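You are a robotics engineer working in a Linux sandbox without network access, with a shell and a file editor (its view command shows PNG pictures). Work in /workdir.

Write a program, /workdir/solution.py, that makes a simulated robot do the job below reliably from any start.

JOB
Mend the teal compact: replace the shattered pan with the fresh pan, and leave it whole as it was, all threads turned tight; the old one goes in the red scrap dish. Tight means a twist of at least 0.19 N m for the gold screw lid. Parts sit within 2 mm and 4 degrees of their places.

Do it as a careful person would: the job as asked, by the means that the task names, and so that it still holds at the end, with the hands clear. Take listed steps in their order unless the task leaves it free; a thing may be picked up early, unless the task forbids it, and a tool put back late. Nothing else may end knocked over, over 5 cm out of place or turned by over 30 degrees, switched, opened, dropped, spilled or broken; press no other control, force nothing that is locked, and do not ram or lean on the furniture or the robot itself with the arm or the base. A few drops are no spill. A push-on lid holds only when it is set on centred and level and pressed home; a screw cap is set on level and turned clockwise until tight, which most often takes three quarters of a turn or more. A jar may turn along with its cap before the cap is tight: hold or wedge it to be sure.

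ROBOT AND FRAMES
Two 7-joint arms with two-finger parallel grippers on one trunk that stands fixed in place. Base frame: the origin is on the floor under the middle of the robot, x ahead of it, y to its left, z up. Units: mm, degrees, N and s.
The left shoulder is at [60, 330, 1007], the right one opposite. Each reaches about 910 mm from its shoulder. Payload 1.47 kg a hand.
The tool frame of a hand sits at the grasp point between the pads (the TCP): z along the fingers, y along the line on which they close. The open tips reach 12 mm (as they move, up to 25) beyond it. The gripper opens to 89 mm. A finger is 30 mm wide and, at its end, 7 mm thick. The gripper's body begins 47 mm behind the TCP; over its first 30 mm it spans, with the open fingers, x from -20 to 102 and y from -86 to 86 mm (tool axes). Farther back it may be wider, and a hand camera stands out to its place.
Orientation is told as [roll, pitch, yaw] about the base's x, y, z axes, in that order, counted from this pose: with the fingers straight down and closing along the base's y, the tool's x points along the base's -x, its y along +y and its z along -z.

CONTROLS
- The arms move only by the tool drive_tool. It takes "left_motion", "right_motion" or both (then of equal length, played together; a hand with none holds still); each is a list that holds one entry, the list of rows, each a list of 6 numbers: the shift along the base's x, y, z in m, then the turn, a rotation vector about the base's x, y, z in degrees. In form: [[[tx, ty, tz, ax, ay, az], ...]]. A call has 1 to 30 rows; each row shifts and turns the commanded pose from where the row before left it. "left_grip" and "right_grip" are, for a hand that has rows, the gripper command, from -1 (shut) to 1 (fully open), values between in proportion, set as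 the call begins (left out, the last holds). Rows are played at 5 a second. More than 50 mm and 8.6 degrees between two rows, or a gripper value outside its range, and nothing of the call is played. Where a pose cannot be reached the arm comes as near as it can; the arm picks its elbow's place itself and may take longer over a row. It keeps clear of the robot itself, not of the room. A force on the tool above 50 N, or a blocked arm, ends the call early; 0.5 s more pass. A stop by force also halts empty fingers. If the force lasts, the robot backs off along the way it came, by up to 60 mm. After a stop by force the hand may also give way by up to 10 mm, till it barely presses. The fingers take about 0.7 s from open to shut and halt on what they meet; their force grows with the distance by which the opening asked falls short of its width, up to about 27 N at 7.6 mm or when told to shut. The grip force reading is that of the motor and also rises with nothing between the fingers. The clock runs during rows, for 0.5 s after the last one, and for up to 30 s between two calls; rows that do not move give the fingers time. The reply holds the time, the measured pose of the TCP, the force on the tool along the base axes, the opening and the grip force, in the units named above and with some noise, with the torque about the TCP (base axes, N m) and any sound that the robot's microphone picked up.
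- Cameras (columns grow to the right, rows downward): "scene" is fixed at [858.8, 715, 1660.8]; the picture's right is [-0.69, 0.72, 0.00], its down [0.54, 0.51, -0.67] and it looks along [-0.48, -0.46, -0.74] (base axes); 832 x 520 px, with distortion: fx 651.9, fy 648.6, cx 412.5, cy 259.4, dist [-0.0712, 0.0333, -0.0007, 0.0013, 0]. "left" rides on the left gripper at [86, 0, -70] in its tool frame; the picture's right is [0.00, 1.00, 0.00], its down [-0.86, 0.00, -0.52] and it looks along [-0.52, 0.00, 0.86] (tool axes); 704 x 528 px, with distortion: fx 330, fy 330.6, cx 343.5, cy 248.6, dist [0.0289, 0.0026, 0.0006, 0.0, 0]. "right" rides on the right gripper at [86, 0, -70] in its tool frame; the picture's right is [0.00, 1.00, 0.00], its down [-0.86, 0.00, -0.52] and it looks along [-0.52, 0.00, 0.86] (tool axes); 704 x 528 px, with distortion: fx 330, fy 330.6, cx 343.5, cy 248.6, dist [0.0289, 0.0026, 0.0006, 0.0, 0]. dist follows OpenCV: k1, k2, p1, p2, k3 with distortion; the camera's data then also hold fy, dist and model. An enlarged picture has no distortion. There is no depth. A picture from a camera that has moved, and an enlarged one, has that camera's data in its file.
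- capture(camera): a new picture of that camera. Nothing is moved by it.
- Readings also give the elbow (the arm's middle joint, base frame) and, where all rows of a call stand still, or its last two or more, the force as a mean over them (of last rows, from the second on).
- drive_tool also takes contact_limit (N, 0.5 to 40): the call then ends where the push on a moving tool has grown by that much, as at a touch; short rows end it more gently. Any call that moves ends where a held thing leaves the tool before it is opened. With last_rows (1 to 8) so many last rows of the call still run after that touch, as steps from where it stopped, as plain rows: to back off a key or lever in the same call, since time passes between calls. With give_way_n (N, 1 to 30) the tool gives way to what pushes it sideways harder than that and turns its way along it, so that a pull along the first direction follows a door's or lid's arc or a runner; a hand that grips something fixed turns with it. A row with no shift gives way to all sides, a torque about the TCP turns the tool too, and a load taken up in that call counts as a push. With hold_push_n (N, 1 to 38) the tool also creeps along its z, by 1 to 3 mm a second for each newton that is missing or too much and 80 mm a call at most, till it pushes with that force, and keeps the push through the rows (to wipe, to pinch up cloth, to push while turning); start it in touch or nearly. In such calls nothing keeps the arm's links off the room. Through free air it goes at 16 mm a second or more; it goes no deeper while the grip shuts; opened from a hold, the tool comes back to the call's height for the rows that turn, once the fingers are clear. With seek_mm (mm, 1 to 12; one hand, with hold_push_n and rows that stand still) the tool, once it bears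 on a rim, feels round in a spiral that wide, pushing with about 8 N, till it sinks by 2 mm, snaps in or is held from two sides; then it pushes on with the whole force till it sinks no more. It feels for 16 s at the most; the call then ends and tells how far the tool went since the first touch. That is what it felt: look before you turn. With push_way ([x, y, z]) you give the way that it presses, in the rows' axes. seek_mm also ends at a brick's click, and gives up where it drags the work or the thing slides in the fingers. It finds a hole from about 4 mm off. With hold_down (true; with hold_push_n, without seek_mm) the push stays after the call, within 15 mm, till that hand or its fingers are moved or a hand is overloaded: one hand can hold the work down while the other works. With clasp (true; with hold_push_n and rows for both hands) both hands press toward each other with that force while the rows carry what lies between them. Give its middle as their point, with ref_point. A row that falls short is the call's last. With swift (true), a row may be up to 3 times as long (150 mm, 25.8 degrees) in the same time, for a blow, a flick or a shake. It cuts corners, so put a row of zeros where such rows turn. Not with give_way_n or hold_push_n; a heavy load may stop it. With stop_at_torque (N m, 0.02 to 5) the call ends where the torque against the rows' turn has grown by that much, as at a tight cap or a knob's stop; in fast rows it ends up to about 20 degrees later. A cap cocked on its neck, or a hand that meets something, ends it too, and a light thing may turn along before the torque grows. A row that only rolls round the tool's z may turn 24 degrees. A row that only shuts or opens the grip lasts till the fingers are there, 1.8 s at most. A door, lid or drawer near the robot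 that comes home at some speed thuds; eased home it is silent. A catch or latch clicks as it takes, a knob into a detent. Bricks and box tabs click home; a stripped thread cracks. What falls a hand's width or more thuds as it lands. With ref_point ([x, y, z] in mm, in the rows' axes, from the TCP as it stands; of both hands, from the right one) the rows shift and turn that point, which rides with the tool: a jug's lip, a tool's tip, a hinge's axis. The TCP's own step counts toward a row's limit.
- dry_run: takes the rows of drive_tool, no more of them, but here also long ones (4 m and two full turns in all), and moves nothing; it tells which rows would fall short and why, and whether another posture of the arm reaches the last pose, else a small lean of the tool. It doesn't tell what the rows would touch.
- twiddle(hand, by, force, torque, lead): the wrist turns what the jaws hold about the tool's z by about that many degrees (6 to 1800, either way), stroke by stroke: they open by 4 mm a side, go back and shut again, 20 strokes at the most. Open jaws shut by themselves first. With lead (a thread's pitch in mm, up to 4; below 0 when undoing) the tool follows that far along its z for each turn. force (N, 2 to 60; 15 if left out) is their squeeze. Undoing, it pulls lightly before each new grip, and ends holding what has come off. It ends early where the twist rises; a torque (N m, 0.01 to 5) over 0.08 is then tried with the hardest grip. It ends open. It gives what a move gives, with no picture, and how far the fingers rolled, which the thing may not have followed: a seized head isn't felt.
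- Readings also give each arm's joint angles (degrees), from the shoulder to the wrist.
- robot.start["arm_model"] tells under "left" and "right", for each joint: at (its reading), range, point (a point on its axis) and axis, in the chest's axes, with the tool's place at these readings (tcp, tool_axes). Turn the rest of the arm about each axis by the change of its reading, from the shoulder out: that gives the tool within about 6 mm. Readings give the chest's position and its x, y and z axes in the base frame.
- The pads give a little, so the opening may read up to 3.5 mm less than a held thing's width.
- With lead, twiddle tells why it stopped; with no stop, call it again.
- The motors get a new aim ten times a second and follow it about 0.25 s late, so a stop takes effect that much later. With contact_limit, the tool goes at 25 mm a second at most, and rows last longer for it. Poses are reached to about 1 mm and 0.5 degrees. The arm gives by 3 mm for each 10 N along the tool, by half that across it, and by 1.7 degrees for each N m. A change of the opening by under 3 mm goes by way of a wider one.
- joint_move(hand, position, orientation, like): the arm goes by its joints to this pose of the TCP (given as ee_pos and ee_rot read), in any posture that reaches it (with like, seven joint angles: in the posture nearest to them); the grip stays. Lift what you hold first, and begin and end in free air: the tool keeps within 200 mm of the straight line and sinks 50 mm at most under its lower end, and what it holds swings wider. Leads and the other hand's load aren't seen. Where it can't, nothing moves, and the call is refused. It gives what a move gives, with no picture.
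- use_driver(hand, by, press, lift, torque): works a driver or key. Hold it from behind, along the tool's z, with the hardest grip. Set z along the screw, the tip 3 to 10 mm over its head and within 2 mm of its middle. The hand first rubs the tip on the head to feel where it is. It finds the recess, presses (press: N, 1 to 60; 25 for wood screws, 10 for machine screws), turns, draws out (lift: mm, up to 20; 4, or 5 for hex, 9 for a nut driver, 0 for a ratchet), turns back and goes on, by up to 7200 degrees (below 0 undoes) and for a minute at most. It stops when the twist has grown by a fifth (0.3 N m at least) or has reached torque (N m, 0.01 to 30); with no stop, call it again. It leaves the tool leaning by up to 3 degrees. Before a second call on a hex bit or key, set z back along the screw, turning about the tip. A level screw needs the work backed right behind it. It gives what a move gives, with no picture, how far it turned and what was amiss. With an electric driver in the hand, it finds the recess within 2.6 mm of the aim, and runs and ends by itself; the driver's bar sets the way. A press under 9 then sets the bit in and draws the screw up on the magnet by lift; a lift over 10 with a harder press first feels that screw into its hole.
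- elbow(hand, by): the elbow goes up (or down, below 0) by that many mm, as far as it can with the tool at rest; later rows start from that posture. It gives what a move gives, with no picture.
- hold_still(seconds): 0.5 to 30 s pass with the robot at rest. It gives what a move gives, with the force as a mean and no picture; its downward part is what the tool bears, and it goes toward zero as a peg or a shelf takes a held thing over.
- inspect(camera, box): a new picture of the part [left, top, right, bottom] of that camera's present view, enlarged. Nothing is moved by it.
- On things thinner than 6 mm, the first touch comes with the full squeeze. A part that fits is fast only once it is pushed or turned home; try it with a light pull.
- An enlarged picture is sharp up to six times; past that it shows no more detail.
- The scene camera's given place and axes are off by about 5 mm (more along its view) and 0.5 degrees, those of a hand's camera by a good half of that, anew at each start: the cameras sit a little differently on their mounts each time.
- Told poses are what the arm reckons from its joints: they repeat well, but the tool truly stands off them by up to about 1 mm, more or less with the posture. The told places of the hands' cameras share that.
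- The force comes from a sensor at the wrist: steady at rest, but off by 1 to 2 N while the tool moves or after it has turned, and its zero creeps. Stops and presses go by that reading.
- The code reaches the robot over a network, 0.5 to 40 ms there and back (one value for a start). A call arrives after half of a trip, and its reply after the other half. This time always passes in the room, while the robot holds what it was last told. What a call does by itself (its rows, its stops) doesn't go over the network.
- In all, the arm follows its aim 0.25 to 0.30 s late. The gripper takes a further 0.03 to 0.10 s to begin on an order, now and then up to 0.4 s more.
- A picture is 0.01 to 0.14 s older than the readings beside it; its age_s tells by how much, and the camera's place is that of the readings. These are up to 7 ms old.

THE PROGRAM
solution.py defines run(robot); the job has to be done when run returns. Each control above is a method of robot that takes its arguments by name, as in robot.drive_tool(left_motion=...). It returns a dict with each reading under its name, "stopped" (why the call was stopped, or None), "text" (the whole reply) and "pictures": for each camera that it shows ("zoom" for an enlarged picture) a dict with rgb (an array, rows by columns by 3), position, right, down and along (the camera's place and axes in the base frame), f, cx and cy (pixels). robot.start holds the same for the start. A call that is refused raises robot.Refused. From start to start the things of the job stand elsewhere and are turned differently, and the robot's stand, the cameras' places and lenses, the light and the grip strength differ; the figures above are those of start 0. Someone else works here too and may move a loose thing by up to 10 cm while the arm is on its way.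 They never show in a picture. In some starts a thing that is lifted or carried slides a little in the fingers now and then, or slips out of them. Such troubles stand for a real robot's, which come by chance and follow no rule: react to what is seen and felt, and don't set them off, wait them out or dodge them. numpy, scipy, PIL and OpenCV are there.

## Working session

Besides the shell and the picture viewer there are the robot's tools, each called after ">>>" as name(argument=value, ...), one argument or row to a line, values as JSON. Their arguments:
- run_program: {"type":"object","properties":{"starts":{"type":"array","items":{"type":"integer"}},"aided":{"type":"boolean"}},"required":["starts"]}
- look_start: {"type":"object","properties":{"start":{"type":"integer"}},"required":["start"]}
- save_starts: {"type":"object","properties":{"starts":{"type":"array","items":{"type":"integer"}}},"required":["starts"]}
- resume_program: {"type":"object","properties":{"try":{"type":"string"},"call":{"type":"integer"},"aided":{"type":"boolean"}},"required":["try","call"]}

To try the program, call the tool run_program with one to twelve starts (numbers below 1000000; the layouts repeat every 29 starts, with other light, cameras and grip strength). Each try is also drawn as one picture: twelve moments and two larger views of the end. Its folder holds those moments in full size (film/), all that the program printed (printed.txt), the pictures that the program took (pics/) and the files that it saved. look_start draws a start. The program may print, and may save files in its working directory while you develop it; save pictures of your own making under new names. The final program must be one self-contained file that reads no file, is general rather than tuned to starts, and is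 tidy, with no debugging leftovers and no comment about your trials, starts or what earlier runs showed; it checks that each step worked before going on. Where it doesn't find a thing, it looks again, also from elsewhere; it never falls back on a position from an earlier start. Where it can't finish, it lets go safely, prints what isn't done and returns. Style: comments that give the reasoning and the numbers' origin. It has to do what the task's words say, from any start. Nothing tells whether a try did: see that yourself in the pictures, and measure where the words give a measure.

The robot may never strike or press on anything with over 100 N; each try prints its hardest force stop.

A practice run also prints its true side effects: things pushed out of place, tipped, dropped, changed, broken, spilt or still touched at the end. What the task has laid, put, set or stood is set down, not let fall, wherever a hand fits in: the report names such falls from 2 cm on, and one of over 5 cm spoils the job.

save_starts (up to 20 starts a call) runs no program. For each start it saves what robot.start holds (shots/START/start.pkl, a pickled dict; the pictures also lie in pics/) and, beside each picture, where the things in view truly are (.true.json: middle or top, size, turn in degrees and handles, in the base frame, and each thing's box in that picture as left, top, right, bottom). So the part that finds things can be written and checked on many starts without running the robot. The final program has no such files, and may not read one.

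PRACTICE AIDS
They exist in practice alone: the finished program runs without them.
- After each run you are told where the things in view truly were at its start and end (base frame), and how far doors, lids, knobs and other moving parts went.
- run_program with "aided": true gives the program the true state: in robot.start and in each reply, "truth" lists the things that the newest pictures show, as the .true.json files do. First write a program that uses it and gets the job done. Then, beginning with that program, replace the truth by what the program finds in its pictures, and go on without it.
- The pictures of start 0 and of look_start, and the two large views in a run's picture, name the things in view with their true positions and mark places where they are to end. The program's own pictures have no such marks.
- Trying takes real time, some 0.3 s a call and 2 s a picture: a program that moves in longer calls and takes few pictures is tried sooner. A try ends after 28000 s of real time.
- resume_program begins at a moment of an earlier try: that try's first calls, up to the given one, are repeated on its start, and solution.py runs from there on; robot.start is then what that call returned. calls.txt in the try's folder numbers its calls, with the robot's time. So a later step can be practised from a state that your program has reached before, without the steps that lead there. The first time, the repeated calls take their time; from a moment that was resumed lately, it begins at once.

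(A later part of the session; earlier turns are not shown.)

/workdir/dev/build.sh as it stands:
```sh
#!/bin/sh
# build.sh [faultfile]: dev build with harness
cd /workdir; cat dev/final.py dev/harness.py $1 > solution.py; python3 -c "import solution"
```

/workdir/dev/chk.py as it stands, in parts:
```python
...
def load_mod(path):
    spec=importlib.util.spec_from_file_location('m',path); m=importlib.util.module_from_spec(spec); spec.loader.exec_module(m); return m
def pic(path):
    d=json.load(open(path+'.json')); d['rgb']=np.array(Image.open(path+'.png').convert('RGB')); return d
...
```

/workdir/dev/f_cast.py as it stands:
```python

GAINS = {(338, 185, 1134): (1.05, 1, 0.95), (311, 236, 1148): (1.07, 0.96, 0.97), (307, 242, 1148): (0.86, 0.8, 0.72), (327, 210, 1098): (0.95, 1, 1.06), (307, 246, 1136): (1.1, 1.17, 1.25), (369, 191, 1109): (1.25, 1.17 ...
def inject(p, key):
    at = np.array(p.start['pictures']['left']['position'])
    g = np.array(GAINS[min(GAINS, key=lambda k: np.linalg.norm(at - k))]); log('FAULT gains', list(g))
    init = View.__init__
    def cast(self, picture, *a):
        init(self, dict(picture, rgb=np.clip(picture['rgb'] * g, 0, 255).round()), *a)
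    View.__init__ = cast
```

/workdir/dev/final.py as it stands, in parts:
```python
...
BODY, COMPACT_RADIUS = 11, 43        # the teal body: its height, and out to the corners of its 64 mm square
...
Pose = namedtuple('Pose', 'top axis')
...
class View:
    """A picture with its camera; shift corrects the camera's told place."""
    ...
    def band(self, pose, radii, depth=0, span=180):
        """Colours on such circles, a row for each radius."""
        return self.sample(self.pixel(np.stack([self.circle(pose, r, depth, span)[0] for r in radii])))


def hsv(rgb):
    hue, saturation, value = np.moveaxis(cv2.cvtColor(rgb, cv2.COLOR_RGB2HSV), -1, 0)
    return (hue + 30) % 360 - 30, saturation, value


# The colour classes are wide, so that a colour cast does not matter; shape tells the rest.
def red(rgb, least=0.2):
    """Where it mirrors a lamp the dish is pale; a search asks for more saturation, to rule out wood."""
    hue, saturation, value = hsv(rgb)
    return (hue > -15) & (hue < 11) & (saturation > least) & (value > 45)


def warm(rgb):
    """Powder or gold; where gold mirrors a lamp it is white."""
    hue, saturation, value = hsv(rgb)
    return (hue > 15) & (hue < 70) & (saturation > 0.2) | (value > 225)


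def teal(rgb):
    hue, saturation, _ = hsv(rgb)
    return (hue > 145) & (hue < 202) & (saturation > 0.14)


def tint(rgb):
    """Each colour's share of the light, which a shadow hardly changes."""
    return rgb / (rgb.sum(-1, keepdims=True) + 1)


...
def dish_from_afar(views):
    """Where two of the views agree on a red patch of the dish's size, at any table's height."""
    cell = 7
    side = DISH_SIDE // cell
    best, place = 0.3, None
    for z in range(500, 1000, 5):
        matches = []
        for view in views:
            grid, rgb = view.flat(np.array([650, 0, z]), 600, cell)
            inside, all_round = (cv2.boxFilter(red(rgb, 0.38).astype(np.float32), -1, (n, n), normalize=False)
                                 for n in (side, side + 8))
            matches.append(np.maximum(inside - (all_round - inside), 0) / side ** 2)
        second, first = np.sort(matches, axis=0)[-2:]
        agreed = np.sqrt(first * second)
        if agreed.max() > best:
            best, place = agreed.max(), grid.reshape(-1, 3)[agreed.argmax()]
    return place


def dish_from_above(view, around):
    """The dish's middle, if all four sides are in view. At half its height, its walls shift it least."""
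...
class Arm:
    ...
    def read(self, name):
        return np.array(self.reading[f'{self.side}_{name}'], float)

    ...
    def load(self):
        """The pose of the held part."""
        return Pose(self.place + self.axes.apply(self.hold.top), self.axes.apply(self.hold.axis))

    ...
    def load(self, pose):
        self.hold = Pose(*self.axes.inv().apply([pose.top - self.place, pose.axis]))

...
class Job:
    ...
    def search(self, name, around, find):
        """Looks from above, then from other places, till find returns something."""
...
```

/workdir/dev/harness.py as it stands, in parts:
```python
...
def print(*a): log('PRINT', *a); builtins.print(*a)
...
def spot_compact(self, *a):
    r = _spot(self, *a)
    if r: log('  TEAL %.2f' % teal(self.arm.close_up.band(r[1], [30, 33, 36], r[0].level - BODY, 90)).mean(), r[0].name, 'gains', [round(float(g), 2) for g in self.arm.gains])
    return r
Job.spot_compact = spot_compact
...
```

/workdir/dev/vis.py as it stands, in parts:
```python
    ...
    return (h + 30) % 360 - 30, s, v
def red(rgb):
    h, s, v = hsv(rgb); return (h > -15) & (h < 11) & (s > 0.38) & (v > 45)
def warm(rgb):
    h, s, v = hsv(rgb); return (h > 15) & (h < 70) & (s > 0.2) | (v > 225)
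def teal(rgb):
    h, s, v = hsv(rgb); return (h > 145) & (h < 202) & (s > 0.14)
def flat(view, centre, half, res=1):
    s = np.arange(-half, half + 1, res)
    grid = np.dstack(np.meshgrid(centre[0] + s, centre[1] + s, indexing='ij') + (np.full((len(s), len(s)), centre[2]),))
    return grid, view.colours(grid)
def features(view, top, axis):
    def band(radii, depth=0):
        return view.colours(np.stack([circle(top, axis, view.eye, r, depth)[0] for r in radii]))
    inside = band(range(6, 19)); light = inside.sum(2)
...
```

```bash
cd /workdir && cat > dev/t25.py <<'E'
import sys,glob,pickle,numpy as np
sys.path.insert(0,'dev')
from chk import load_mod,pic
S=load_mod('dev/final.py')
plan={'214788':(1.05,1,0.95),'1111':(1.07,0.96,0.97),'610009':(0.86,0.8,0.72),'715482':(0.95,1,1.06),'331876':(1.1,1.17,1.25),'309122':(1.25,1.17,1.1),'202':(0.74,0.82,0.84),'2007':(1.04,1.07,0.92)}
def red(rgb,lo,hi,least):
    h,s,v=S.hsv(rgb); return (h>lo)&(h<hi)&(s>least)&(v>45)
K=((-15,11,.2),(-25,15,.2),(-25,17,.2),(-25,19,.2))
for f,o in pickle.load(open('dev/t23.pkl','rb')):
    sh,top,fresh,old,_=o['raw']
    if not((old or fresh) and sh>0.6): continue
    st=f.split('start')[1].split('/')[0]; p=pic(f); Z=S.View(dict(p,rgb=np.clip(p['rgb']*np.array(plan[st]),0,255).round())); pose=S.Pose(top,S.UP)
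    b=[Z.band(pose,[23,24,25],d) for d in (0,10)]
    r=[float((red(b[0],*k)|red(b[1],*k)).mean()) for k in K]
    h,s,v=S.hsv(b[0]); print(f[5:],'old' if old else 'fresh',np.round(top),np.round(r,2),'hue',np.round(np.nanpercentile(h,[5,50,95])),'sat',np.round(np.nanpercentile(s,[5,50]),2))
E
python3 dev/t25.py | awk '{print}' | sort -k2,2 -s | cut -c1-170 | head -150
```

```text
057_start1111/pics/130_zoom fresh [627. 162. 787.] [0.   0.   0.01 0.02] hue [-21. -10.  13.] sat [0.08 0.1 ]
057_start1111/pics/152_zoom fresh [627.  47. 791.] [0.   0.   0.01 0.02] hue [ -8.  30. 184.] sat [0.09 0.44]
057_start1111/pics/165_zoom fresh [631.  51. 791.] [0.   0.02 0.05 0.08] hue [ 29.  35. 184.] sat [0.08 0.37]
057_start214788/pics/108_zoom fresh [629.  63. 783.] [0. 0. 0. 0.] hue [24. 26. 29.] sat [0.27 0.29]
057_start214788/pics/121_zoom fresh [627. -53. 803.] [0. 0. 0. 0.] hue [23. 26. 37.] sat [0.27 0.36]
057_start214788/pics/131_zoom fresh [629. -52. 787.] [0. 0. 0. 0.] hue [ 27.  37. 138.] sat [0.16 0.34]
057_start214788/pics/144_zoom fresh [630. -52. 787.] [0. 0. 0. 0.] hue [ 29.  40. 160.] sat [0.22 0.49]
057_start309122/pics/029_zoom fresh [674. 114. 781.] [0. 0. 0. 0.] hue [24. 35. 44.] sat [0.02 0.04]
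057_start309122/pics/130_zoom fresh [674. 116. 784.] [0. 0. 0. 0.] hue [-26.  24. 326.] sat [0.01 0.02]
057_start309122/pics/152_zoom fresh [675.   0. 788.] [0. 0. 0. 0.] hue [ 27.  39. 181.] sat [0.02 0.46]
057_start309122/pics/165_zoom fresh [677.  -3. 788.] [0. 0. 0. 0.] hue [ 34.  60. 180.] sat [0.   0.26]
057_start331876/pics/032_zoom fresh [680. 230. 757.] [0. 0. 0. 0.] hue [ 18. 212. 220.] sat [0.  0.2]
057_start331876/pics/142_zoom fresh [683. 214. 786.] [0. 0. 0. 0.] hue [215. 218. 220.] sat [0.21 0.27]
057_start331876/pics/154_zoom fresh [684.  98. 806.] [0. 0. 0. 0.] hue [  5. 217. 261.] sat [0.05 0.17]
057_start331876/pics/164_zoom fresh [683.  99. 790.] [0. 0. 0. 0.] hue [ 38. 196. 218.] sat [0.01 0.3 ]
057_start331876/pics/176_zoom fresh [682. 102. 791.] [0. 0. 0. 0.] hue [  0. 193. 209.] sat [0.  0.3]
057_start610009/pics/143_zoom fresh [628. 161. 787.] [0. 0. 0. 0.] hue [28. 32. 37.] sat [0.22 0.24]
057_start610009/pics/165_zoom fresh [628.  45. 791.] [0. 0. 0. 0.] hue [ 30.  34. 160.] sat [0.19 0.44]
057_start610009/pics/177_zoom fresh [631.  48. 791.] [0. 0. 0. 0.] hue [ 32.  44. 160.] sat [0.19 0.43]
057_start715482/pics/030_zoom fresh [629. 166. 775.] [0. 0. 0. 0.] hue [211. 214. 215.] sat [0.19 0.23]
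057_start715482/pics/131_zoom fresh [630. 165. 783.] [0. 0. 0. 0.] hue [205. 209. 211.] sat [0.22 0.27]
057_start715482/pics/143_zoom fresh [629.  47. 803.] [0. 0. 0. 0.] hue [ 27. 198. 211.] sat [0.04 0.19]
057_start715482/pics/153_zoom fresh [630.  50. 787.] [0. 0. 0. 0.] hue [ 45. 179. 208.] sat [0.16 0.32]
057_start715482/pics/166_zoom fresh [629.  51. 787.] [0. 0. 0. 0.] hue [ 44. 182. 197.] sat [0.09 0.27]
058_start1111/pics/130_zoom fresh [627. 162. 787.] [0.   0.   0.   0.01] hue [-21. -11.  13.] sat [0.08 0.1 ]
058_start1111/pics/152_zoom fresh [627.  47. 791.] [0.   0.   0.01 0.01] hue [ -9.  30. 184.] sat [0.09 0.44]
058_start1111/pics/165_zoom fresh [631.  48. 791.] [0.   0.01 0.03 0.08] hue [ 15.  33. 182.] sat [0.04 0.41]
058_start2007/pics/107_zoom fresh [678. 213. 780.] [0. 0. 0. 0.] hue [65. 73. 77.] sat [0.17 0.18]
058_start2007/pics/120_zoom fresh [679.  97. 800.] [0. 0. 0. 0.] hue [37. 64. 82.] sat [0.17 0.25]
058_start2007/pics/130_zoom fresh [678.  98. 784.] [0. 0. 0. 0.] hue [ 42.  64. 153.] sat [0.18 0.4 ]
058_start2007/pics/142_zoom fresh [679.  98. 784.] [0. 0. 0. 0.] hue [ 39.  61. 160.] sat [0.08 0.42]
058_start202/pics/148_zoom fresh [679. 119. 782.] [0. 0. 0. 0.] hue [180. 197. 201.] sat [0.08 0.14]
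058_start202/pics/170_zoom fresh [679.   4. 786.] [0. 0. 0. 0.] hue [ 42. 145. 198.] sat [0.1 0.4]
058_start202/pics/182_zoom fresh [677.   3. 786.] [0. 0. 0. 0.] hue [ 40.  77. 185.] sat [0.2  0.41]
058_start214788/pics/104_zoom fresh [629.  63. 783.] [0. 0. 0. 0.] hue [24. 26. 29.] sat [0.27 0.29]
058_start214788/pics/117_zoom fresh [630. -51. 804.] [0. 0. 0. 0.] hue [23. 26. 40.] sat [0.28 0.38]
058_start214788/pics/127_zoom fresh [629. -52. 787.] [0. 0. 0. 0.] hue [ 28.  39. 137.] sat [0.15 0.35]
058_start214788/pics/140_zoom fresh [630. -52. 787.] [0. 0. 0. 0.] hue [ 30.  46. 151.] sat [0.16 0.38]
058_start309122/pics/029_zoom fresh [674. 114. 781.] [0. 0. 0. 0.] hue [25. 35. 43.] sat [0.02 0.04]
058_start309122/pics/129_zoom fresh [675. 115. 784.] [0. 0. 0. 0.] hue [-28.  24. 327.] sat [0.01 0.02]
058_start309122/pics/151_zoom fresh [675.   1. 788.] [0. 0. 0. 0.] hue [ 28.  41. 181.] sat [0.02 0.45]
058_start309122/pics/164_zoom fresh [676.  -3. 788.] [0. 0. 0. 0.] hue [ 33.  59. 180.] sat [0.   0.33]
058_start331876/pics/116_zoom fresh [683. 214. 786.] [0. 0. 0. 0.] hue [215. 218. 220.] sat [0.22 0.27]
058_start331876/pics/119_zoom fresh [683. 214. 786.] [0. 0. 0. 0.] hue [215. 218. 220.] sat [0.21 0.27]
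058_start331876/pics/131_zoom fresh [685.  97. 806.] [0. 0. 0. 0.] hue [  1. 217. 256.] sat [0.05 0.17]
058_start331876/pics/141_zoom fresh [683.  98. 790.] [0. 0. 0. 0.] hue [ 37. 196. 217.] sat [0.02 0.31]
058_start331876/pics/145_zoom fresh [683.  99. 790.] [0. 0. 0. 0.] hue [  0. 195. 216.] sat [0.  0.3]
058_start331876/pics/155_zoom fresh [683.  99. 790.] [0. 0. 0. 0.] hue [ 39. 199. 217.] sat [0.05 0.31]
058_start331876/pics/158_zoom fresh [683. 101. 790.] [0. 0. 0. 0.] hue [ 37. 197. 211.] sat [0.   0.32]
058_start331876/pics/162_zoom fresh [682. 101. 790.] [0. 0. 0. 0.] hue [ 38. 197. 208.] sat [0.04 0.33]
058_start331876/pics/174_zoom fresh [682. 101. 805.] [0. 0. 0. 0.] hue [ -4. 203. 257.] sat [0.04 0.16]
058_start331876/pics/184_zoom fresh [682. 101. 790.] [0. 0. 0. 0.] hue [ 38. 196. 207.] sat [0.03 0.34]
058_start331876/pics/196_zoom fresh [682. 102. 790.] [0. 0. 0. 0.] hue [ 32. 192. 210.] sat [0.  0.3]
058_start610009/pics/135_zoom fresh [628. 160. 787.] [0. 0. 0. 0.] hue [28. 32. 38.] sat [0.22 0.25]
058_start610009/pics/157_zoom fresh [628.  45. 791.] [0. 0. 0. 0.] hue [ 30.  34. 159.] sat [0.18 0.43]
058_start610009/pics/169_zoom fresh [631.  47. 791.] [0. 0. 0. 0.] hue [ 33.  42. 158.] sat [0.19 0.41]
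058_start715482/pics/141_zoom fresh [630. 165. 783.] [0. 0. 0. 0.] hue [205. 209. 212.] sat [0.22 0.27]
058_start715482/pics/153_zoom fresh [630.  50. 803.] [0. 0. 0. 0.] hue [ 26. 192. 212.] sat [0.04 0.17]
058_start715482/pics/163_zoom fresh [629.  50. 788.] [0. 0. 0. 0.] hue [ 45. 183. 206.] sat [0.17 0.32]
058_start715482/pics/175_zoom fresh [628.  51. 787.] [0. 0. 0. 0.] hue [ 45. 189. 196.] sat [0.09 0.31]
057_start1111/pics/029_zoom old [629.  51. 787.] [0. 0. 0. 0.] hue [35. 37. 48.] sat [0.19 0.38]
057_start1111/pics/077_zoom old [629.  49. 789.] [0. 0. 0. 0.] hue [ 31.  49. 233.] sat [0.03 0.4 ]
057_start1111/pics/089_zoom old [618. -73. 803.] [0.72 0.75 0.77 0.82] hue [ -3.   3. 240.] sat [0.1  0.48]
057_start1111/pics/099_zoom old [619. -74. 781.] [1. 1. 1. 1.] hue [-4. -2.  4.] sat [0.4  0.44]
057_start1111/pics/101_zoom old [619. -74. 781.] [1. 1. 1. 1.] hue [-4. -2.  4.] sat [0.4  0.44]
057_start1111/pics/204_zoom old [620. -73. 784.] [1. 1. 1. 1.] hue [1. 2. 3.] sat [0.58 0.62]
057_start1111/pics/206_zoom old [620. -73. 784.] [1. 1. 1. 1.] hue [1. 2. 3.] sat [0.58 0.61]
057_start2007/pics/010_zoom old [677. 103. 783.] [0. 0. 0. 0.] hue [43. 51. 57.] sat [0.43 0.49]
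057_start202/pics/010_zoom old [677.   1. 784.] [0. 0. 0. 0.] hue [55. 57. 78.] sat [0.22 0.26]
057_start202/pics/032_zoom old [677.   1. 784.] [0. 0. 0. 0.] hue [55. 59. 75.] sat [0.21 0.26]
057_start202/pics/053_zoom old [677.   1. 784.] [0. 0. 0. 0.] hue [55. 59. 75.] sat [0.21 0.26]
057_start202/pics/075_zoom old [677.   1. 784.] [0. 0. 0. 0.] hue [54. 59. 74.] sat [0.22 0.26]
057_start214788/pics/033_zoom old [630. -51. 786.] [0. 0. 0. 0.] hue [30. 31. 47.] sat [0.45 0.59]
057_start214788/pics/081_zoom old [629. -52. 787.] [0. 0. 0. 0.] hue [ 28.  32. 148.] sat [0.15 0.33]
057_start214788/pics/093_zoom old [ 615. -176.  803.] [0.68 0.7  0.71 0.72] hue [ 5.  8. 25.] sat [0.43 0.7 ]
057_start214788/pics/103_zoom old [ 617. -176.  780.] [1. 1. 1. 1.] hue [5. 7. 9.] sat [0.62 0.67]
057_start214788/pics/105_zoom old [ 617. -176.  780.] [1. 1. 1. 1.] hue [5. 7. 9.] sat [0.62 0.67]
057_start214788/pics/183_zoom old [ 619. -175.  780.] [1. 1. 1. 1.] hue [6. 7. 8.] sat [0.67 0.7 ]
057_start309122/pics/076_zoom old [676.   3. 787.] [0. 0. 0. 0.] hue [ 34.  57. 176.] sat [0.03 0.32]
057_start309122/pics/088_zoom old [ 665. -122.  802.] [0.78 0.79 0.8  0.8 ] hue [ 3.  5. 27.] sat [0.34 0.67]
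057_start309122/pics/098_zoom old [ 663. -123.  780.] [1. 1. 1. 1.] hue [4. 4. 5.] sat [0.44 0.5 ]
057_start309122/pics/100_zoom old [ 663. -123.  780.] [1. 1. 1. 1.] hue [4. 4. 5.] sat [0.44 0.5 ]
057_start309122/pics/207_zoom old [ 664. -130.  781.] [1. 1. 1. 1.] hue [2. 3. 3.] sat [0.54 0.58]
057_start309122/pics/209_zoom old [ 664. -130.  781.] [1. 1. 1. 1.] hue [2. 3. 3.] sat [0.54 0.58]
057_start331876/pics/037_zoom old [681. 102. 789.] [0. 0. 0. 0.] hue [ 0. 44. 60.] sat [0.   0.09]
057_start331876/pics/085_zoom old [683.  98. 790.] [0. 0. 0. 0.] hue [ 38. 194. 217.] sat [0.04 0.32]
057_start331876/pics/097_zoom old [673. -25. 806.] [0.6  0.65 0.65 0.65] hue [-13.   0. 264.] sat [0.09 0.43]
057_start331876/pics/107_zoom old [672. -26. 783.] [0.71 1.   1.   1.  ] hue [-18. -11.   1.] sat [0.34 0.43]
057_start331876/pics/109_zoom old [672. -26. 783.] [0.73 1.   1.   1.  ] hue [-18. -11.   1.] sat [0.34 0.44]
057_start331876/pics/115_zoom old [671. -23. 783.] [0.91 1.   1.   1.  ] hue [-16. -10.   1.] sat [0.36 0.44]
057_start331876/pics/126_zoom old [673. -24. 805.] [0.75 0.78 0.78 0.78] hue [-15.  -1.  34.] sat [0.08 0.59]
057_start331876/pics/136_zoom old [674. -24. 783.] [0.96 1.   1.   1.  ] hue [-15.  -9.   1.] sat [0.37 0.45]
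057_start331876/pics/138_zoom old [674. -24. 783.] [0.95 1.   1.   1.  ] hue [-16. -10.   1.] sat [0.37 0.45]
057_start331876/pics/217_zoom old [673. -23. 783.] [1. 1. 1. 1.] hue [-12.  -9.  -7.] sat [0.41 0.47]
057_start331876/pics/219_zoom old [674. -23. 783.] [1. 1. 1. 1.] hue [-13.  -9.  -7.] sat [0.41 0.47]
057_start610009/pics/013_zoom old [629.  49. 789.] [0. 0. 0. 0.] hue [32. 33. 38.] sat [0.51 0.59]
057_start610009/pics/038_zoom old [629.  48. 789.] [0. 0. 0. 0.] hue [32. 34. 47.] sat [0.45 0.58]
057_start610009/pics/086_zoom old [627.  48. 791.] [0. 0. 0. 0.] hue [ 30.  33. 141.] sat [0.19 0.34]
057_start610009/pics/098_zoom old [615. -74. 805.] [0.69 0.73 0.74 0.74] hue [ 6.  9. 26.] sat [0.48 0.68]
057_start610009/pics/108_zoom old [615. -75. 784.] [1. 1. 1. 1.] hue [ 6. 10. 11.] sat [0.61 0.62]
057_start610009/pics/110_zoom old [615. -76. 784.] [1. 1. 1. 1.] hue [ 6. 10. 11.] sat [0.61 0.63]
057_start610009/pics/219_zoom old [618. -76. 784.] [1. 1. 1. 1.] hue [6. 7. 9.] sat [0.65 0.69]
057_start610009/pics/221_zoom old [618. -76. 783.] [1. 1. 1. 1.] hue [6. 7. 9.] sat [0.66 0.69]
057_start715482/pics/077_zoom old [629.  52. 781.] [0. 0. 0. 0.] hue [ 41. 188. 209.] sat [0.1  0.35]
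057_start715482/pics/089_zoom old [619. -72. 795.] [0.77 0.78 0.78 0.78] hue [-10.   2.  27.] sat [0.13 0.54]
057_start715482/pics/099_zoom old [618. -74. 773.] [1. 1. 1. 1.] hue [-11.  -9.   2.] sat [0.33 0.37]
057_start715482/pics/102_zoom old [618. -74. 773.] [1. 1. 1. 1.] hue [-11.  -9.   2.] sat [0.34 0.37]
057_start715482/pics/209_zoom old [620. -74. 780.] [1. 1. 1. 1.] hue [-7. -5. -4.] sat [0.41 0.45]
057_start715482/pics/211_zoom old [620. -74. 780.] [1. 1. 1. 1.] hue [-8. -6. -4.] sat [0.4  0.45]
058_start1111/pics/029_zoom old [630.  51. 787.] [0. 0. 0. 0.] hue [35. 37. 48.] sat [0.19 0.38]
058_start1111/pics/077_zoom old [629.  49. 789.] [0. 0. 0. 0.] hue [ 31.  50. 233.] sat [0.04 0.41]
058_start1111/pics/089_zoom old [619. -75. 804.] [0.72 0.76 0.78 0.84] hue [-3.  3. 25.] sat [0.14 0.5 ]
058_start1111/pics/099_zoom old [617. -74. 782.] [1. 1. 1. 1.] hue [-3. -2.  3.] sat [0.4  0.43]
058_start1111/pics/101_zoom old [617. -74. 782.] [1. 1. 1. 1.] hue [-4. -2.  3.] sat [0.4  0.43]
058_start1111/pics/205_zoom old [619. -73. 784.] [1. 1. 1. 1.] hue [1. 2. 3.] sat [0.58 0.61]
058_start1111/pics/207_zoom old [619. -73. 784.] [1. 1. 1. 1.] hue [1. 2. 3.] sat [0.58 0.61]
058_start2007/pics/032_zoom old [680.  97. 782.] [0. 0. 0. 0.] hue [47. 55. 60.] sat [0.25 0.46]
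058_start2007/pics/080_zoom old [678.  99. 784.] [0. 0. 0. 0.] hue [ 40.  64. 157.] sat [0.17 0.46]
058_start2007/pics/091_zoom old [669. -27. 799.] [0.61 0.74 0.75 0.76] hue [ 6. 10. 40.] sat [0.41 0.74]
058_start2007/pics/102_zoom old [667. -29. 777.] [0.4  0.91 1.   1.  ] hue [ 7. 12. 15.] sat [0.54 0.6 ]
058_start2007/pics/104_zoom old [667. -29. 777.] [0.39 0.92 1.   1.  ] hue [ 7. 13. 15.] sat [0.54 0.6 ]
058_start2007/pics/183_zoom old [671. -31. 777.] [0.49 1.   1.   1.  ] hue [10. 11. 13.] sat [0.58 0.63]
058_start2007/pics/185_zoom old [671. -31. 777.] [0.49 1.   1.   1.  ] hue [10. 11. 13.] sat [0.58 0.63]
058_start202/pics/010_zoom old [677.   1. 783.] [0. 0. 0. 0.] hue [54. 57. 84.] sat [0.21 0.27]
058_start202/pics/032_zoom old [677.   1. 784.] [0. 0. 0. 0.] hue [55. 59. 74.] sat [0.22 0.26]
058_start202/pics/081_zoom old [678.   2. 786.] [0. 0. 0. 0.] hue [ 46. 169. 205.] sat [0.17 0.33]
058_start202/pics/093_zoom old [ 667. -124.  800.] [0.51 0.51 0.51 0.51] hue [-8.  3. 36.] sat [0.1  0.62]
058_start202/pics/103_zoom old [ 668. -123.  779.] [1. 1. 1. 1.] hue [-11.  -7.   3.] sat [0.3  0.36]
058_start202/pics/105_zoom old [ 668. -124.  779.] [1. 1. 1. 1.] hue [-10.  -7.   3.] sat [0.3  0.37]
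058_start202/pics/223_zoom old [ 667. -125.  779.] [1. 1. 1. 1.] hue [1. 2. 3.] sat [0.45 0.51]
058_start202/pics/225_zoom old [ 667. -125.  778.] [1. 1. 1. 1.] hue [1. 2. 3.] sat [0.46 0.51]
058_start214788/pics/029_zoom old [630. -51. 786.] [0. 0. 0. 0.] hue [30. 31. 47.] sat [0.44 0.59]
058_start214788/pics/077_zoom old [629. -52. 787.] [0. 0. 0. 0.] hue [ 28.  32. 149.] sat [0.16 0.36]
058_start214788/pics/089_zoom old [ 617. -175.  802.] [0.69 0.72 0.73 0.73] hue [ 5.  8. 24.] sat [0.38 0.7 ]
058_start214788/pics/099_zoom old [ 618. -176.  780.] [1. 1. 1. 1.] hue [5. 7. 9.] sat [0.62 0.67]
058_start214788/pics/101_zoom old [ 618. -176.  780.] [1. 1. 1. 1.] hue [6. 7. 9.] sat [0.62 0.67]
058_start214788/pics/180_zoom old [ 620. -175.  780.] [1. 1. 1. 1.] hue [6. 7. 8.] sat [0.67 0.7 ]
058_start214788/pics/183_zoom old [ 620. -175.  780.] [1. 1. 1. 1.] hue [6. 7. 8.] sat [0.67 0.7 ]
058_start309122/pics/076_zoom old [676.   3. 787.] [0. 0. 0. 0.] hue [ 33.  57. 176.] sat [0.03 0.32]
058_start309122/pics/088_zoom old [ 666. -121.  802.] [0.75 0.76 0.77 0.77] hue [ 3.  5. 27.] sat [0.29 0.64]
058_start309122/pics/098_zoom old [ 666. -123.  780.] [1. 1. 1. 1.] hue [4. 4. 5.] sat [0.45 0.5 ]
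058_start309122/pics/100_zoom old [ 666. -123.  780.] [1. 1. 1. 1.] hue [4. 4. 5.] sat [0.45 0.5 ]
058_start309122/pics/206_zoom old [ 666. -130.  781.] [1. 1. 1. 1.] hue [2. 3. 3.] sat [0.54 0.58]
058_start309122/pics/208_zoom old [ 667. -130.  781.] [1. 1. 1. 1.] hue [2. 3. 3.] sat [0.54 0.58]
058_start331876/pics/032_zoom old [680. 103. 789.] [0. 0. 0. 0.] hue [ 0. 60. 60.] sat [0.  0.1]
058_start331876/pics/038_zoom old [681. 102. 790.] [0. 0. 0. 0.] hue [ 0. 45. 60.] sat [0.   0.16]
058_start331876/pics/087_zoom old [683.  98. 790.] [0. 0. 0. 0.] hue [ 38. 195. 218.] sat [0.08 0.32]
058_start331876/pics/099_zoom old [671. -24. 805.] [0.55 0.6  0.6  0.6 ] hue [-15.   0. 262.] sat [0.08 0.3 ]
058_start331876/pics/109_zoom old [670. -26. 783.] [0.68 1.   1.   1.  ] hue [-19. -11.   1.] sat [0.33 0.43]
058_start331876/pics/111_zoom old [670. -26. 783.] [0.68 1.   1.   1.  ] hue [-19. -11.   1.] sat [0.33 0.43]
```

```bash
cd /workdir && ls runs | tail -30; ls runs/058_start2007/pics | head -60; cat runs/058_start2007/log.txt | cut -c1-200 | sed -n 1,20p; cat runs/058_start2007/calls.txt | head -20 | cut -c1-200; ls shots | wc -l
```

```text
055_start943662
055_start988207
056_start140233
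056_start152871
056_start168405
056_start183962
056_start197540
056_start214788
056_start251309
056_start277654
056_start309122
056_start331876
056_start378431
056_start392005
057_start1111
057_start2007
057_start202
057_start214788
057_start309122
057_start331876
057_start610009
057_start715482
058_start1111
058_start2007
058_start202
058_start214788
058_start309122
058_start331876
058_start610009
058_start715482
000_left.json
000_left.png
000_right.json
000_right.png
000_scene.json
000_scene.png
006_right.json
006_right.png
007_zoom.json
007_zoom.png
012_left.json
012_left.png
013_zoom.json
013_zoom.png
015_left.json
015_left.png
016_zoom.json
016_zoom.png
019_left.json
019_left.png
020_zoom.json
020_zoom.png
028_left.json
028_left.png
031_left.json
031_left.png
032_zoom.json
032_zoom.png
033_zoom.json
033_zoom.png
036_left.json
036_left.png
037_zoom.json
037_zoom.png
056_left.json
056_left.png
057_zoom.json
057_zoom.png
059_left.json
059_left.png
061_left.json
061_left.png
062_zoom.json
062_zoom.png
073_left.json
073_left.png
074_zoom.json
074_zoom.png
076_left.json
076_left.png
079_left.json
079_left.png
080_zoom.json
080_zoom.png
088_left.json
088_left.png
090_left.json
090_left.png
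091_zoom.json
091_zoom.png
FAULT gains [np.float64(1.04), np.float64(1.07), np.float64(0.92)]
1 l survey/find_bench/unfold 3.5 [459.7, 330.4, 1036.4] [0.1, 0.1, -179.8] F [0.0, -1.4, -0.5] T 0.01 gap 89.0 ['work [638.0, 100.0, 767.0] y-90.0 t0', 'teal [678.0, 100.0, 775.0] y-90.0 t0'] 
2 r survey/find_bench/unfold 7.0 [459.9, -330.0, 1036.3] [-0.2, 0.0, -180.0] F [0.0, -0.3, 0.1] T -0.02 gap 89.0  
3 r survey/search/overlook 12.0 [596.1, -25.9, 977.6] [0.2, 11.9, -180.0] F [0.1, -0.8, -0.1] T 0.01 gap 89.0  
  LOOK r gold lid [676.7 103.6 788.2] tilt 0.1 err [-1.3  3.6 -4.8] q [0.88] mount [0. 0. 0.]
  TEAL 0.09 gold lid gains [1.0, 1.01, 1.26]
6 r survey/use/withdraw 14.2 [595.5, -25.2, 1027.1] [0.2, 12.1, -180.0] F [0.0, 0.0, -0.3] T -0.02 gap 89.0  
7 r survey/use/withdraw 16.3 [460.2, -331.1, 1037.7] [-0.4, 0.3, -179.9] F [-0.5, -0.5, -0.1] T -0.04 gap 89.0  
8 l survey/calibrate/hover 19.6 [677.3, 103.7, 832.0] [-0.2, -0.1, -110.4] F [-0.1, -0.8, -0.5] T 0.02 gap 89.0  
  LOOK l gold lid [679.5  98.1 788.1] tilt 0.3 err [ 1.5 -1.9 -4.9] q [0.85] mount [0. 0. 0.]
  TEAL 0.43 gold lid gains [1.03, 1.0, 1.23]
11 l survey/calibrate/hover 23.8 [676.3, 103.5, 828.5] [-0.1, 0.0, 159.7] F [-0.3, -1.3, -0.4] T 0.01 gap 89.0  
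  LOOK l gold lid [678.4  97.6 788.1] tilt 0.3 err [ 0.4 -2.4 -4.9] q [0.85] mount [0. 0. 0.]
  TEAL 0.72 gold lid gains [1.04, 1.0, 1.22]
14 l survey/calibrate/hover 27.3 [675.8, 103.7, 830.3] [0.5, 0.1, 69.9] F [0.0, -1.0, -0.3] T 0.01 gap 89.0  
  LOOK l gold lid [677.9  98.6 788. ] tilt 0.1 err [-0.1 -1.4 -5. ] q [0.81] mount [0. 0. 0.]
  TEAL 0.65 gold lid gains [1.04, 1.0, 1.23]
17 l feel_height/feel_height/hover 30.6 [678.2, 97.9, 830.0] [-0.2, -0.1, 159.4] F [-0.1, -1.5, -0.2] T 0.02 gap 42.9  
18 l calibrate/feel_height/feel_height 31.3 [678.2, 98.3, 827.2] [-0.2, -0.2, 159.3] F [0.1, -1.5, -0.3] T 0.02 gap 42.9  
19 l feel_height/feel_down/rise 34.5 [678.7, 98.4, 816.7] [-0.2, -0.2, 159.3] F [0.2, -0.1, 0.2] T 0.0 gap 42.9  stopped in row 13 (left hand): the force on the tool changed by as much as was asked; t
1 3.5 s joint_move
2 7.0 s joint_move
3 12.0 s drive_tool
4 12.0 s capture
5 12.9 s inspect
6 14.2 s drive_tool
7 16.3 s drive_tool
8 19.6 s drive_tool
9 19.6 s capture
10 19.6 s inspect
11 23.8 s drive_tool
12 23.8 s capture
13 23.9 s inspect
14 27.3 s drive_tool
15 27.3 s capture
16 27.4 s inspect
17 30.6 s drive_tool
18 31.3 s drive_tool
19 34.5 s drive_tool
20 35.6 s drive_tool
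35
```

```bash
cd /workdir && nproc && cat > dev/t26.py <<'E'
import sys,glob,pickle,json,numpy as np
sys.path.insert(0,'dev')
from chk import load_mod,pic
from multiprocessing import Pool
S=load_mod('dev/final.py')
plan={'214788':(1.05,1,0.95),'1111':(1.07,0.96,0.97),'610009':(0.86,0.8,0.72),'715482':(0.95,1,1.06),'331876':(1.1,1.17,1.25),'309122':(1.25,1.17,1.1),'202':(0.74,0.82,0.84),'2007':(1.04,1.07,0.92)}
import re
def job(st):
    d=f'runs/058_start{st}'
    log=open(d+'/log.txt').read()
    dish=[float(x) for x in re.search(r'scrap \[([^\]]*)\]',log).group(1).split(',')] if 'scrap [' in log else None
    out=[]
    wides=[f[:-4] for f in sorted(glob.glob(d+'/pics/*.png')) if 'zoom' not in f and not f.split('/')[-1].startswith('000')]
    highs=[f for f in wides if json.load(open(f+'.json'))['position'][2]>1000]
    V=lambda f:(lambda p:S.View(dict(p,rgb=np.clip(p['rgb']*np.array(plan[st]),0,255).round())))(pic(f))
    starts=[V(f'{d}/pics/000_{c}') for c in ('scene','left','right')]
    hv=[V(f) for f in highs]
    for lo,hi in ((-15,11),(-25,11),(-25,14),(-25,17)):
        def red(rgb,least=0.2):
            h,s,v=S.hsv(rgb); return (h>lo)&(h<hi)&(s>least)&(v>45)
        S.red=red
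        a=S.dish_from_afar(starts)
        r=[None if (x:=S.dish_from_above(v,np.array([a[0],a[1],779.]) if a is not None else np.array([650,0,779.]))) is None else np.round(x[:2]).tolist() for v in hv]
        out.append(f'{st} {lo,hi} afar {a} above {r}')
    return '\n'.join(out)+f'\n   truth {dish}'
with Pool(4) as p: print('\n'.join(p.map(job,list(plan))))
E
time python3 dev/t26.py
```

```text
2
214788 (-15, 11) afar [ 610. -173.  770.] above [[620.0, -175.0], [616.0, -175.0], [616.0, -175.0], [620.0, -175.0], [620.0, -175.0], [620.0, -175.0]]
214788 (-25, 11) afar [ 610. -173.  770.] above [[620.0, -175.0], [616.0, -175.0], [616.0, -175.0], [620.0, -175.0], [620.0, -175.0], [620.0, -175.0]]
214788 (-25, 14) afar [ 610. -173.  770.] above [[618.0, -175.0], [618.0, -175.0], [616.0, -175.0], [618.0, -175.0], [618.0, -175.0], [618.0, -175.0]]
214788 (-25, 17) afar [ 617. -180.  785.] above [[619.0, -174.0], [617.0, -174.0], [617.0, -174.0], [619.0, -174.0], [619.0, -176.0], [619.0, -176.0]]
   truth None
1111 (-15, 11) afar [617. -75. 785.] above [[619.0, -73.0], [619.0, -73.0], [619.0, -73.0], [619.0, -73.0], [619.0, -75.0], [619.0, -75.0]]
1111 (-25, 11) afar [617. -75. 785.] above [[619.0, -73.0], [619.0, -73.0], [619.0, -73.0], [619.0, -73.0], [619.0, -75.0], [619.0, -75.0]]
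1111 (-25, 14) afar [617. -75. 785.] above [[619.0, -73.0], [619.0, -73.0], [619.0, -73.0], [619.0, -73.0], [619.0, -75.0], [619.0, -75.0]]
1111 (-25, 17) afar [617. -75. 785.] above [[619.0, -73.0], [619.0, -73.0], [619.0, -73.0], [619.0, -73.0], None, None]
   truth [617.0, -75.0, 776.0]
610009 (-15, 11) afar [610. -75. 785.] above [[616.0, -77.0], [616.0, -77.0], [616.0, -77.0], [616.0, -77.0], [618.0, -77.0], [618.0, -77.0]]
610009 (-25, 11) afar [610. -75. 785.] above [[616.0, -77.0], [616.0, -77.0], [616.0, -77.0], [616.0, -77.0], [618.0, -77.0], [618.0, -77.0]]
610009 (-25, 14) afar [617. -75. 780.] above [[617.0, -77.0], [617.0, -77.0], [617.0, -77.0], [617.0, -77.0], [619.0, -77.0], [619.0, -77.0]]
610009 (-25, 17) afar [610. -75. 785.] above [[616.0, -77.0], [616.0, -77.0], [616.0, -77.0], [616.0, -77.0], [620.0, -77.0], [618.0, -77.0]]
   truth [617.0, -75.0, 776.0]
715482 (-15, 11) afar [610. -75. 780.] above [[616.0, -73.0], [616.0, -73.0], [616.0, -73.0], [618.0, -73.0], [618.0, -73.0], [618.0, -73.0], [618.0, -73.0]]
715482 (-25, 11) afar [610. -75. 780.] above [[616.0, -73.0], [616.0, -73.0], [616.0, -73.0], [618.0, -73.0], [618.0, -73.0], [618.0, -73.0], [618.0, -73.0]]
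715482 (-25, 14) afar [610. -75. 780.] above [[616.0, -73.0], [616.0, -73.0], [616.0, -73.0], [618.0, -73.0], [618.0, -73.0], [618.0, -73.0], [618.0, -73.0]]
715482 (-25, 17) afar [610. -75. 780.] above [[616.0, -73.0], [616.0, -73.0], [616.0, -73.0], [618.0, -73.0], [618.0, -73.0], [618.0, -73.0], [618.0, -73.0]]
   truth None
331876 (-15, 11) afar [666. -26. 770.] above [[668.0, -24.0], [670.0, -26.0], [668.0, -24.0], [668.0, -24.0], [668.0, -22.0], [670.0, -22.0], [668.0, -22.0]]
331876 (-25, 11) afar [666. -26. 770.] above [[668.0, -24.0], [670.0, -26.0], [668.0, -24.0], [668.0, -24.0], [668.0, -22.0], [670.0, -22.0], [668.0, -22.0]]
331876 (-25, 14) afar [666. -26. 770.] above [[668.0, -24.0], [670.0, -26.0], [668.0, -24.0], [668.0, -24.0], [668.0, -22.0], [670.0, -22.0], [668.0, -22.0]]
331876 (-25, 17) afar [666. -26. 770.] above [[668.0, -24.0], [670.0, -26.0], [668.0, -24.0], [668.0, -24.0], [668.0, -22.0], [670.0, -22.0], [668.0, -22.0]]
   truth [666.0, -26.0, 776.0]
309122 (-15, 11) afar [ 666. -124.  780.] above [[662.0, -126.0], [664.0, -126.0], [664.0, -126.0], [662.0, -126.0], [664.0, -128.0], [664.0, -130.0]]
309122 (-25, 11) afar [ 666. -124.  780.] above [[662.0, -126.0], [664.0, -126.0], [664.0, -126.0], [662.0, -126.0], [664.0, -128.0], [664.0, -130.0]]
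309122 (-25, 14) afar [ 666. -124.  780.] above [[662.0, -126.0], [664.0, -126.0], [664.0, -126.0], [662.0, -126.0], [664.0, -128.0], [666.0, -130.0]]
309122 (-25, 17) afar [ 666. -124.  780.] above [[662.0, -126.0], [664.0, -126.0], [664.0, -126.0], [664.0, -126.0], [666.0, -128.0], [666.0, -130.0]]
   truth [667.0, -125.0, 776.0]
202 (-15, 11) afar [ 659. -131.  785.] above [[667.0, -123.0], [665.0, -123.0], [665.0, -123.0], [665.0, -123.0], [665.0, -125.0], [665.0, -125.0], [665.0, -125.0]]
202 (-25, 11) afar [ 659. -131.  785.] above [[667.0, -123.0], [665.0, -123.0], [665.0, -123.0], [665.0, -123.0], [665.0, -125.0], [665.0, -125.0], [665.0, -125.0]]
202 (-25, 14) afar [ 659. -131.  785.] above [[667.0, -123.0], [665.0, -123.0], [665.0, -123.0], [665.0, -123.0], [665.0, -125.0], [665.0, -125.0], [665.0, -125.0]]
202 (-25, 17) afar [ 659. -131.  785.] above [[667.0, -123.0], [665.0, -123.0], [665.0, -123.0], [665.0, -123.0], [665.0, -125.0], [665.0, -125.0], [665.0, -125.0]]
   truth None
2007 (-15, 11) afar [666. -26. 770.] above [[664.0, -20.0], [668.0, -28.0], [668.0, -28.0], [668.0, -28.0], [668.0, -28.0], [668.0, -28.0]]
2007 (-25, 11) afar [666. -26. 770.] above [[664.0, -20.0], [668.0, -28.0], [668.0, -28.0], [668.0, -28.0], [668.0, -28.0], [668.0, -28.0]]
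2007 (-25, 14) afar [666. -26. 770.] above [[664.0, -22.0], [668.0, -28.0], [668.0, -28.0], [668.0, -30.0], [670.0, -30.0], [670.0, -28.0]]
2007 (-25, 17) afar [666. -26. 775.] above [[664.0, -22.0], [668.0, -28.0], [668.0, -28.0], [668.0, -28.0], [668.0, -28.0], [668.0, -28.0]]
   truth [667.0, -25.0, 776.0]
real	0m47.150s
user	1m31.120s
sys	0m0.480s
```

```bash
cd /workdir && python3 - <<'E'
p='dev/final.py'; s=open(p).read()
old=s[s.index("def red(rgb, least=0.2):"):s.index("def warm(rgb):")]
new='''def red(rgb):
    """Where it mirrors a lamp the dish is pale, and takes on the light's hue: from -19 to 15 degrees."""
    hue, saturation, value = hsv(rgb)
    return (hue > -25) & (hue < 17) & (saturation > 0.2) & (value > 45)


def deep_red(rgb):
    """For a search, which has to rule out wood."""
    hue, saturation, _ = hsv(rgb)
    return red(rgb) & (hue < 11) & (saturation > 0.38)


'''
s=s.replace(old,new)
assert s.count('red(rgb, 0.38)')==2
s=s.replace('red(rgb, 0.38)','deep_red(rgb)')
open(p,'w').write(s)
p='dev/harness.py'; s=open(p).read()
s=s.replace("""    if r: log('  TEAL %.2f' % teal(self.arm.close_up.band(r[1], [30, 33, 36], r[0].level - BODY, 90)).mean(), r[0].name, 'gains', [round(float(g), 2) for g in self.arm.gains])
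""","""    if r:
        v = self.arm.close_up; body = v.band(r[1], [30, 33, 36], r[0].level - BODY, 90)
        cast = np.clip(3 * np.nanmedian(tint(v.band(r[1], range(46, 60, 2), r[0].level)), axis=(0, 1)), 5 / 6, 7 / 6)
        log('  TEAL %.2f' % teal(body / cast).mean(), r[0].name, 'cast', [round(float(g), 2) for g in cast])
""")
open(p,'w').write(s)
E
awk 'length>120{print FILENAME": "FNR}' dev/final.py; grep -n "deep_red\|red(" dev/final.py; cp dev/final.py dev/final_v11.py; sh dev/build.sh dev/f_cast.py
```

```text
147:def red(rgb):
153:def deep_red(rgb):
156:    return red(rgb) & (hue < 11) & (saturation > 0.38)
303:            inside, all_round = (cv2.boxFilter(deep_red(rgb).astype(np.float32), -1, (n, n), normalize=False)
316:    patches, _ = cv2.findContours(deep_red(rgb).astype(np.uint8), cv2.RETR_EXTERNAL, cv2.CHAIN_APPROX_NONE)
339:def covered(view, spot, spots):
886:            tried.append((covered(arm.picture(), spot, self.spots), spot))
1003:        if red(self.arm.picture().band(Pose(floor, UP), range(10, 40, 3))).mean() < 0.85:
1011:        top, foot = (red(view.band(pose, [23, 24, 25], depth)) for depth in (0, OLD.height))
```

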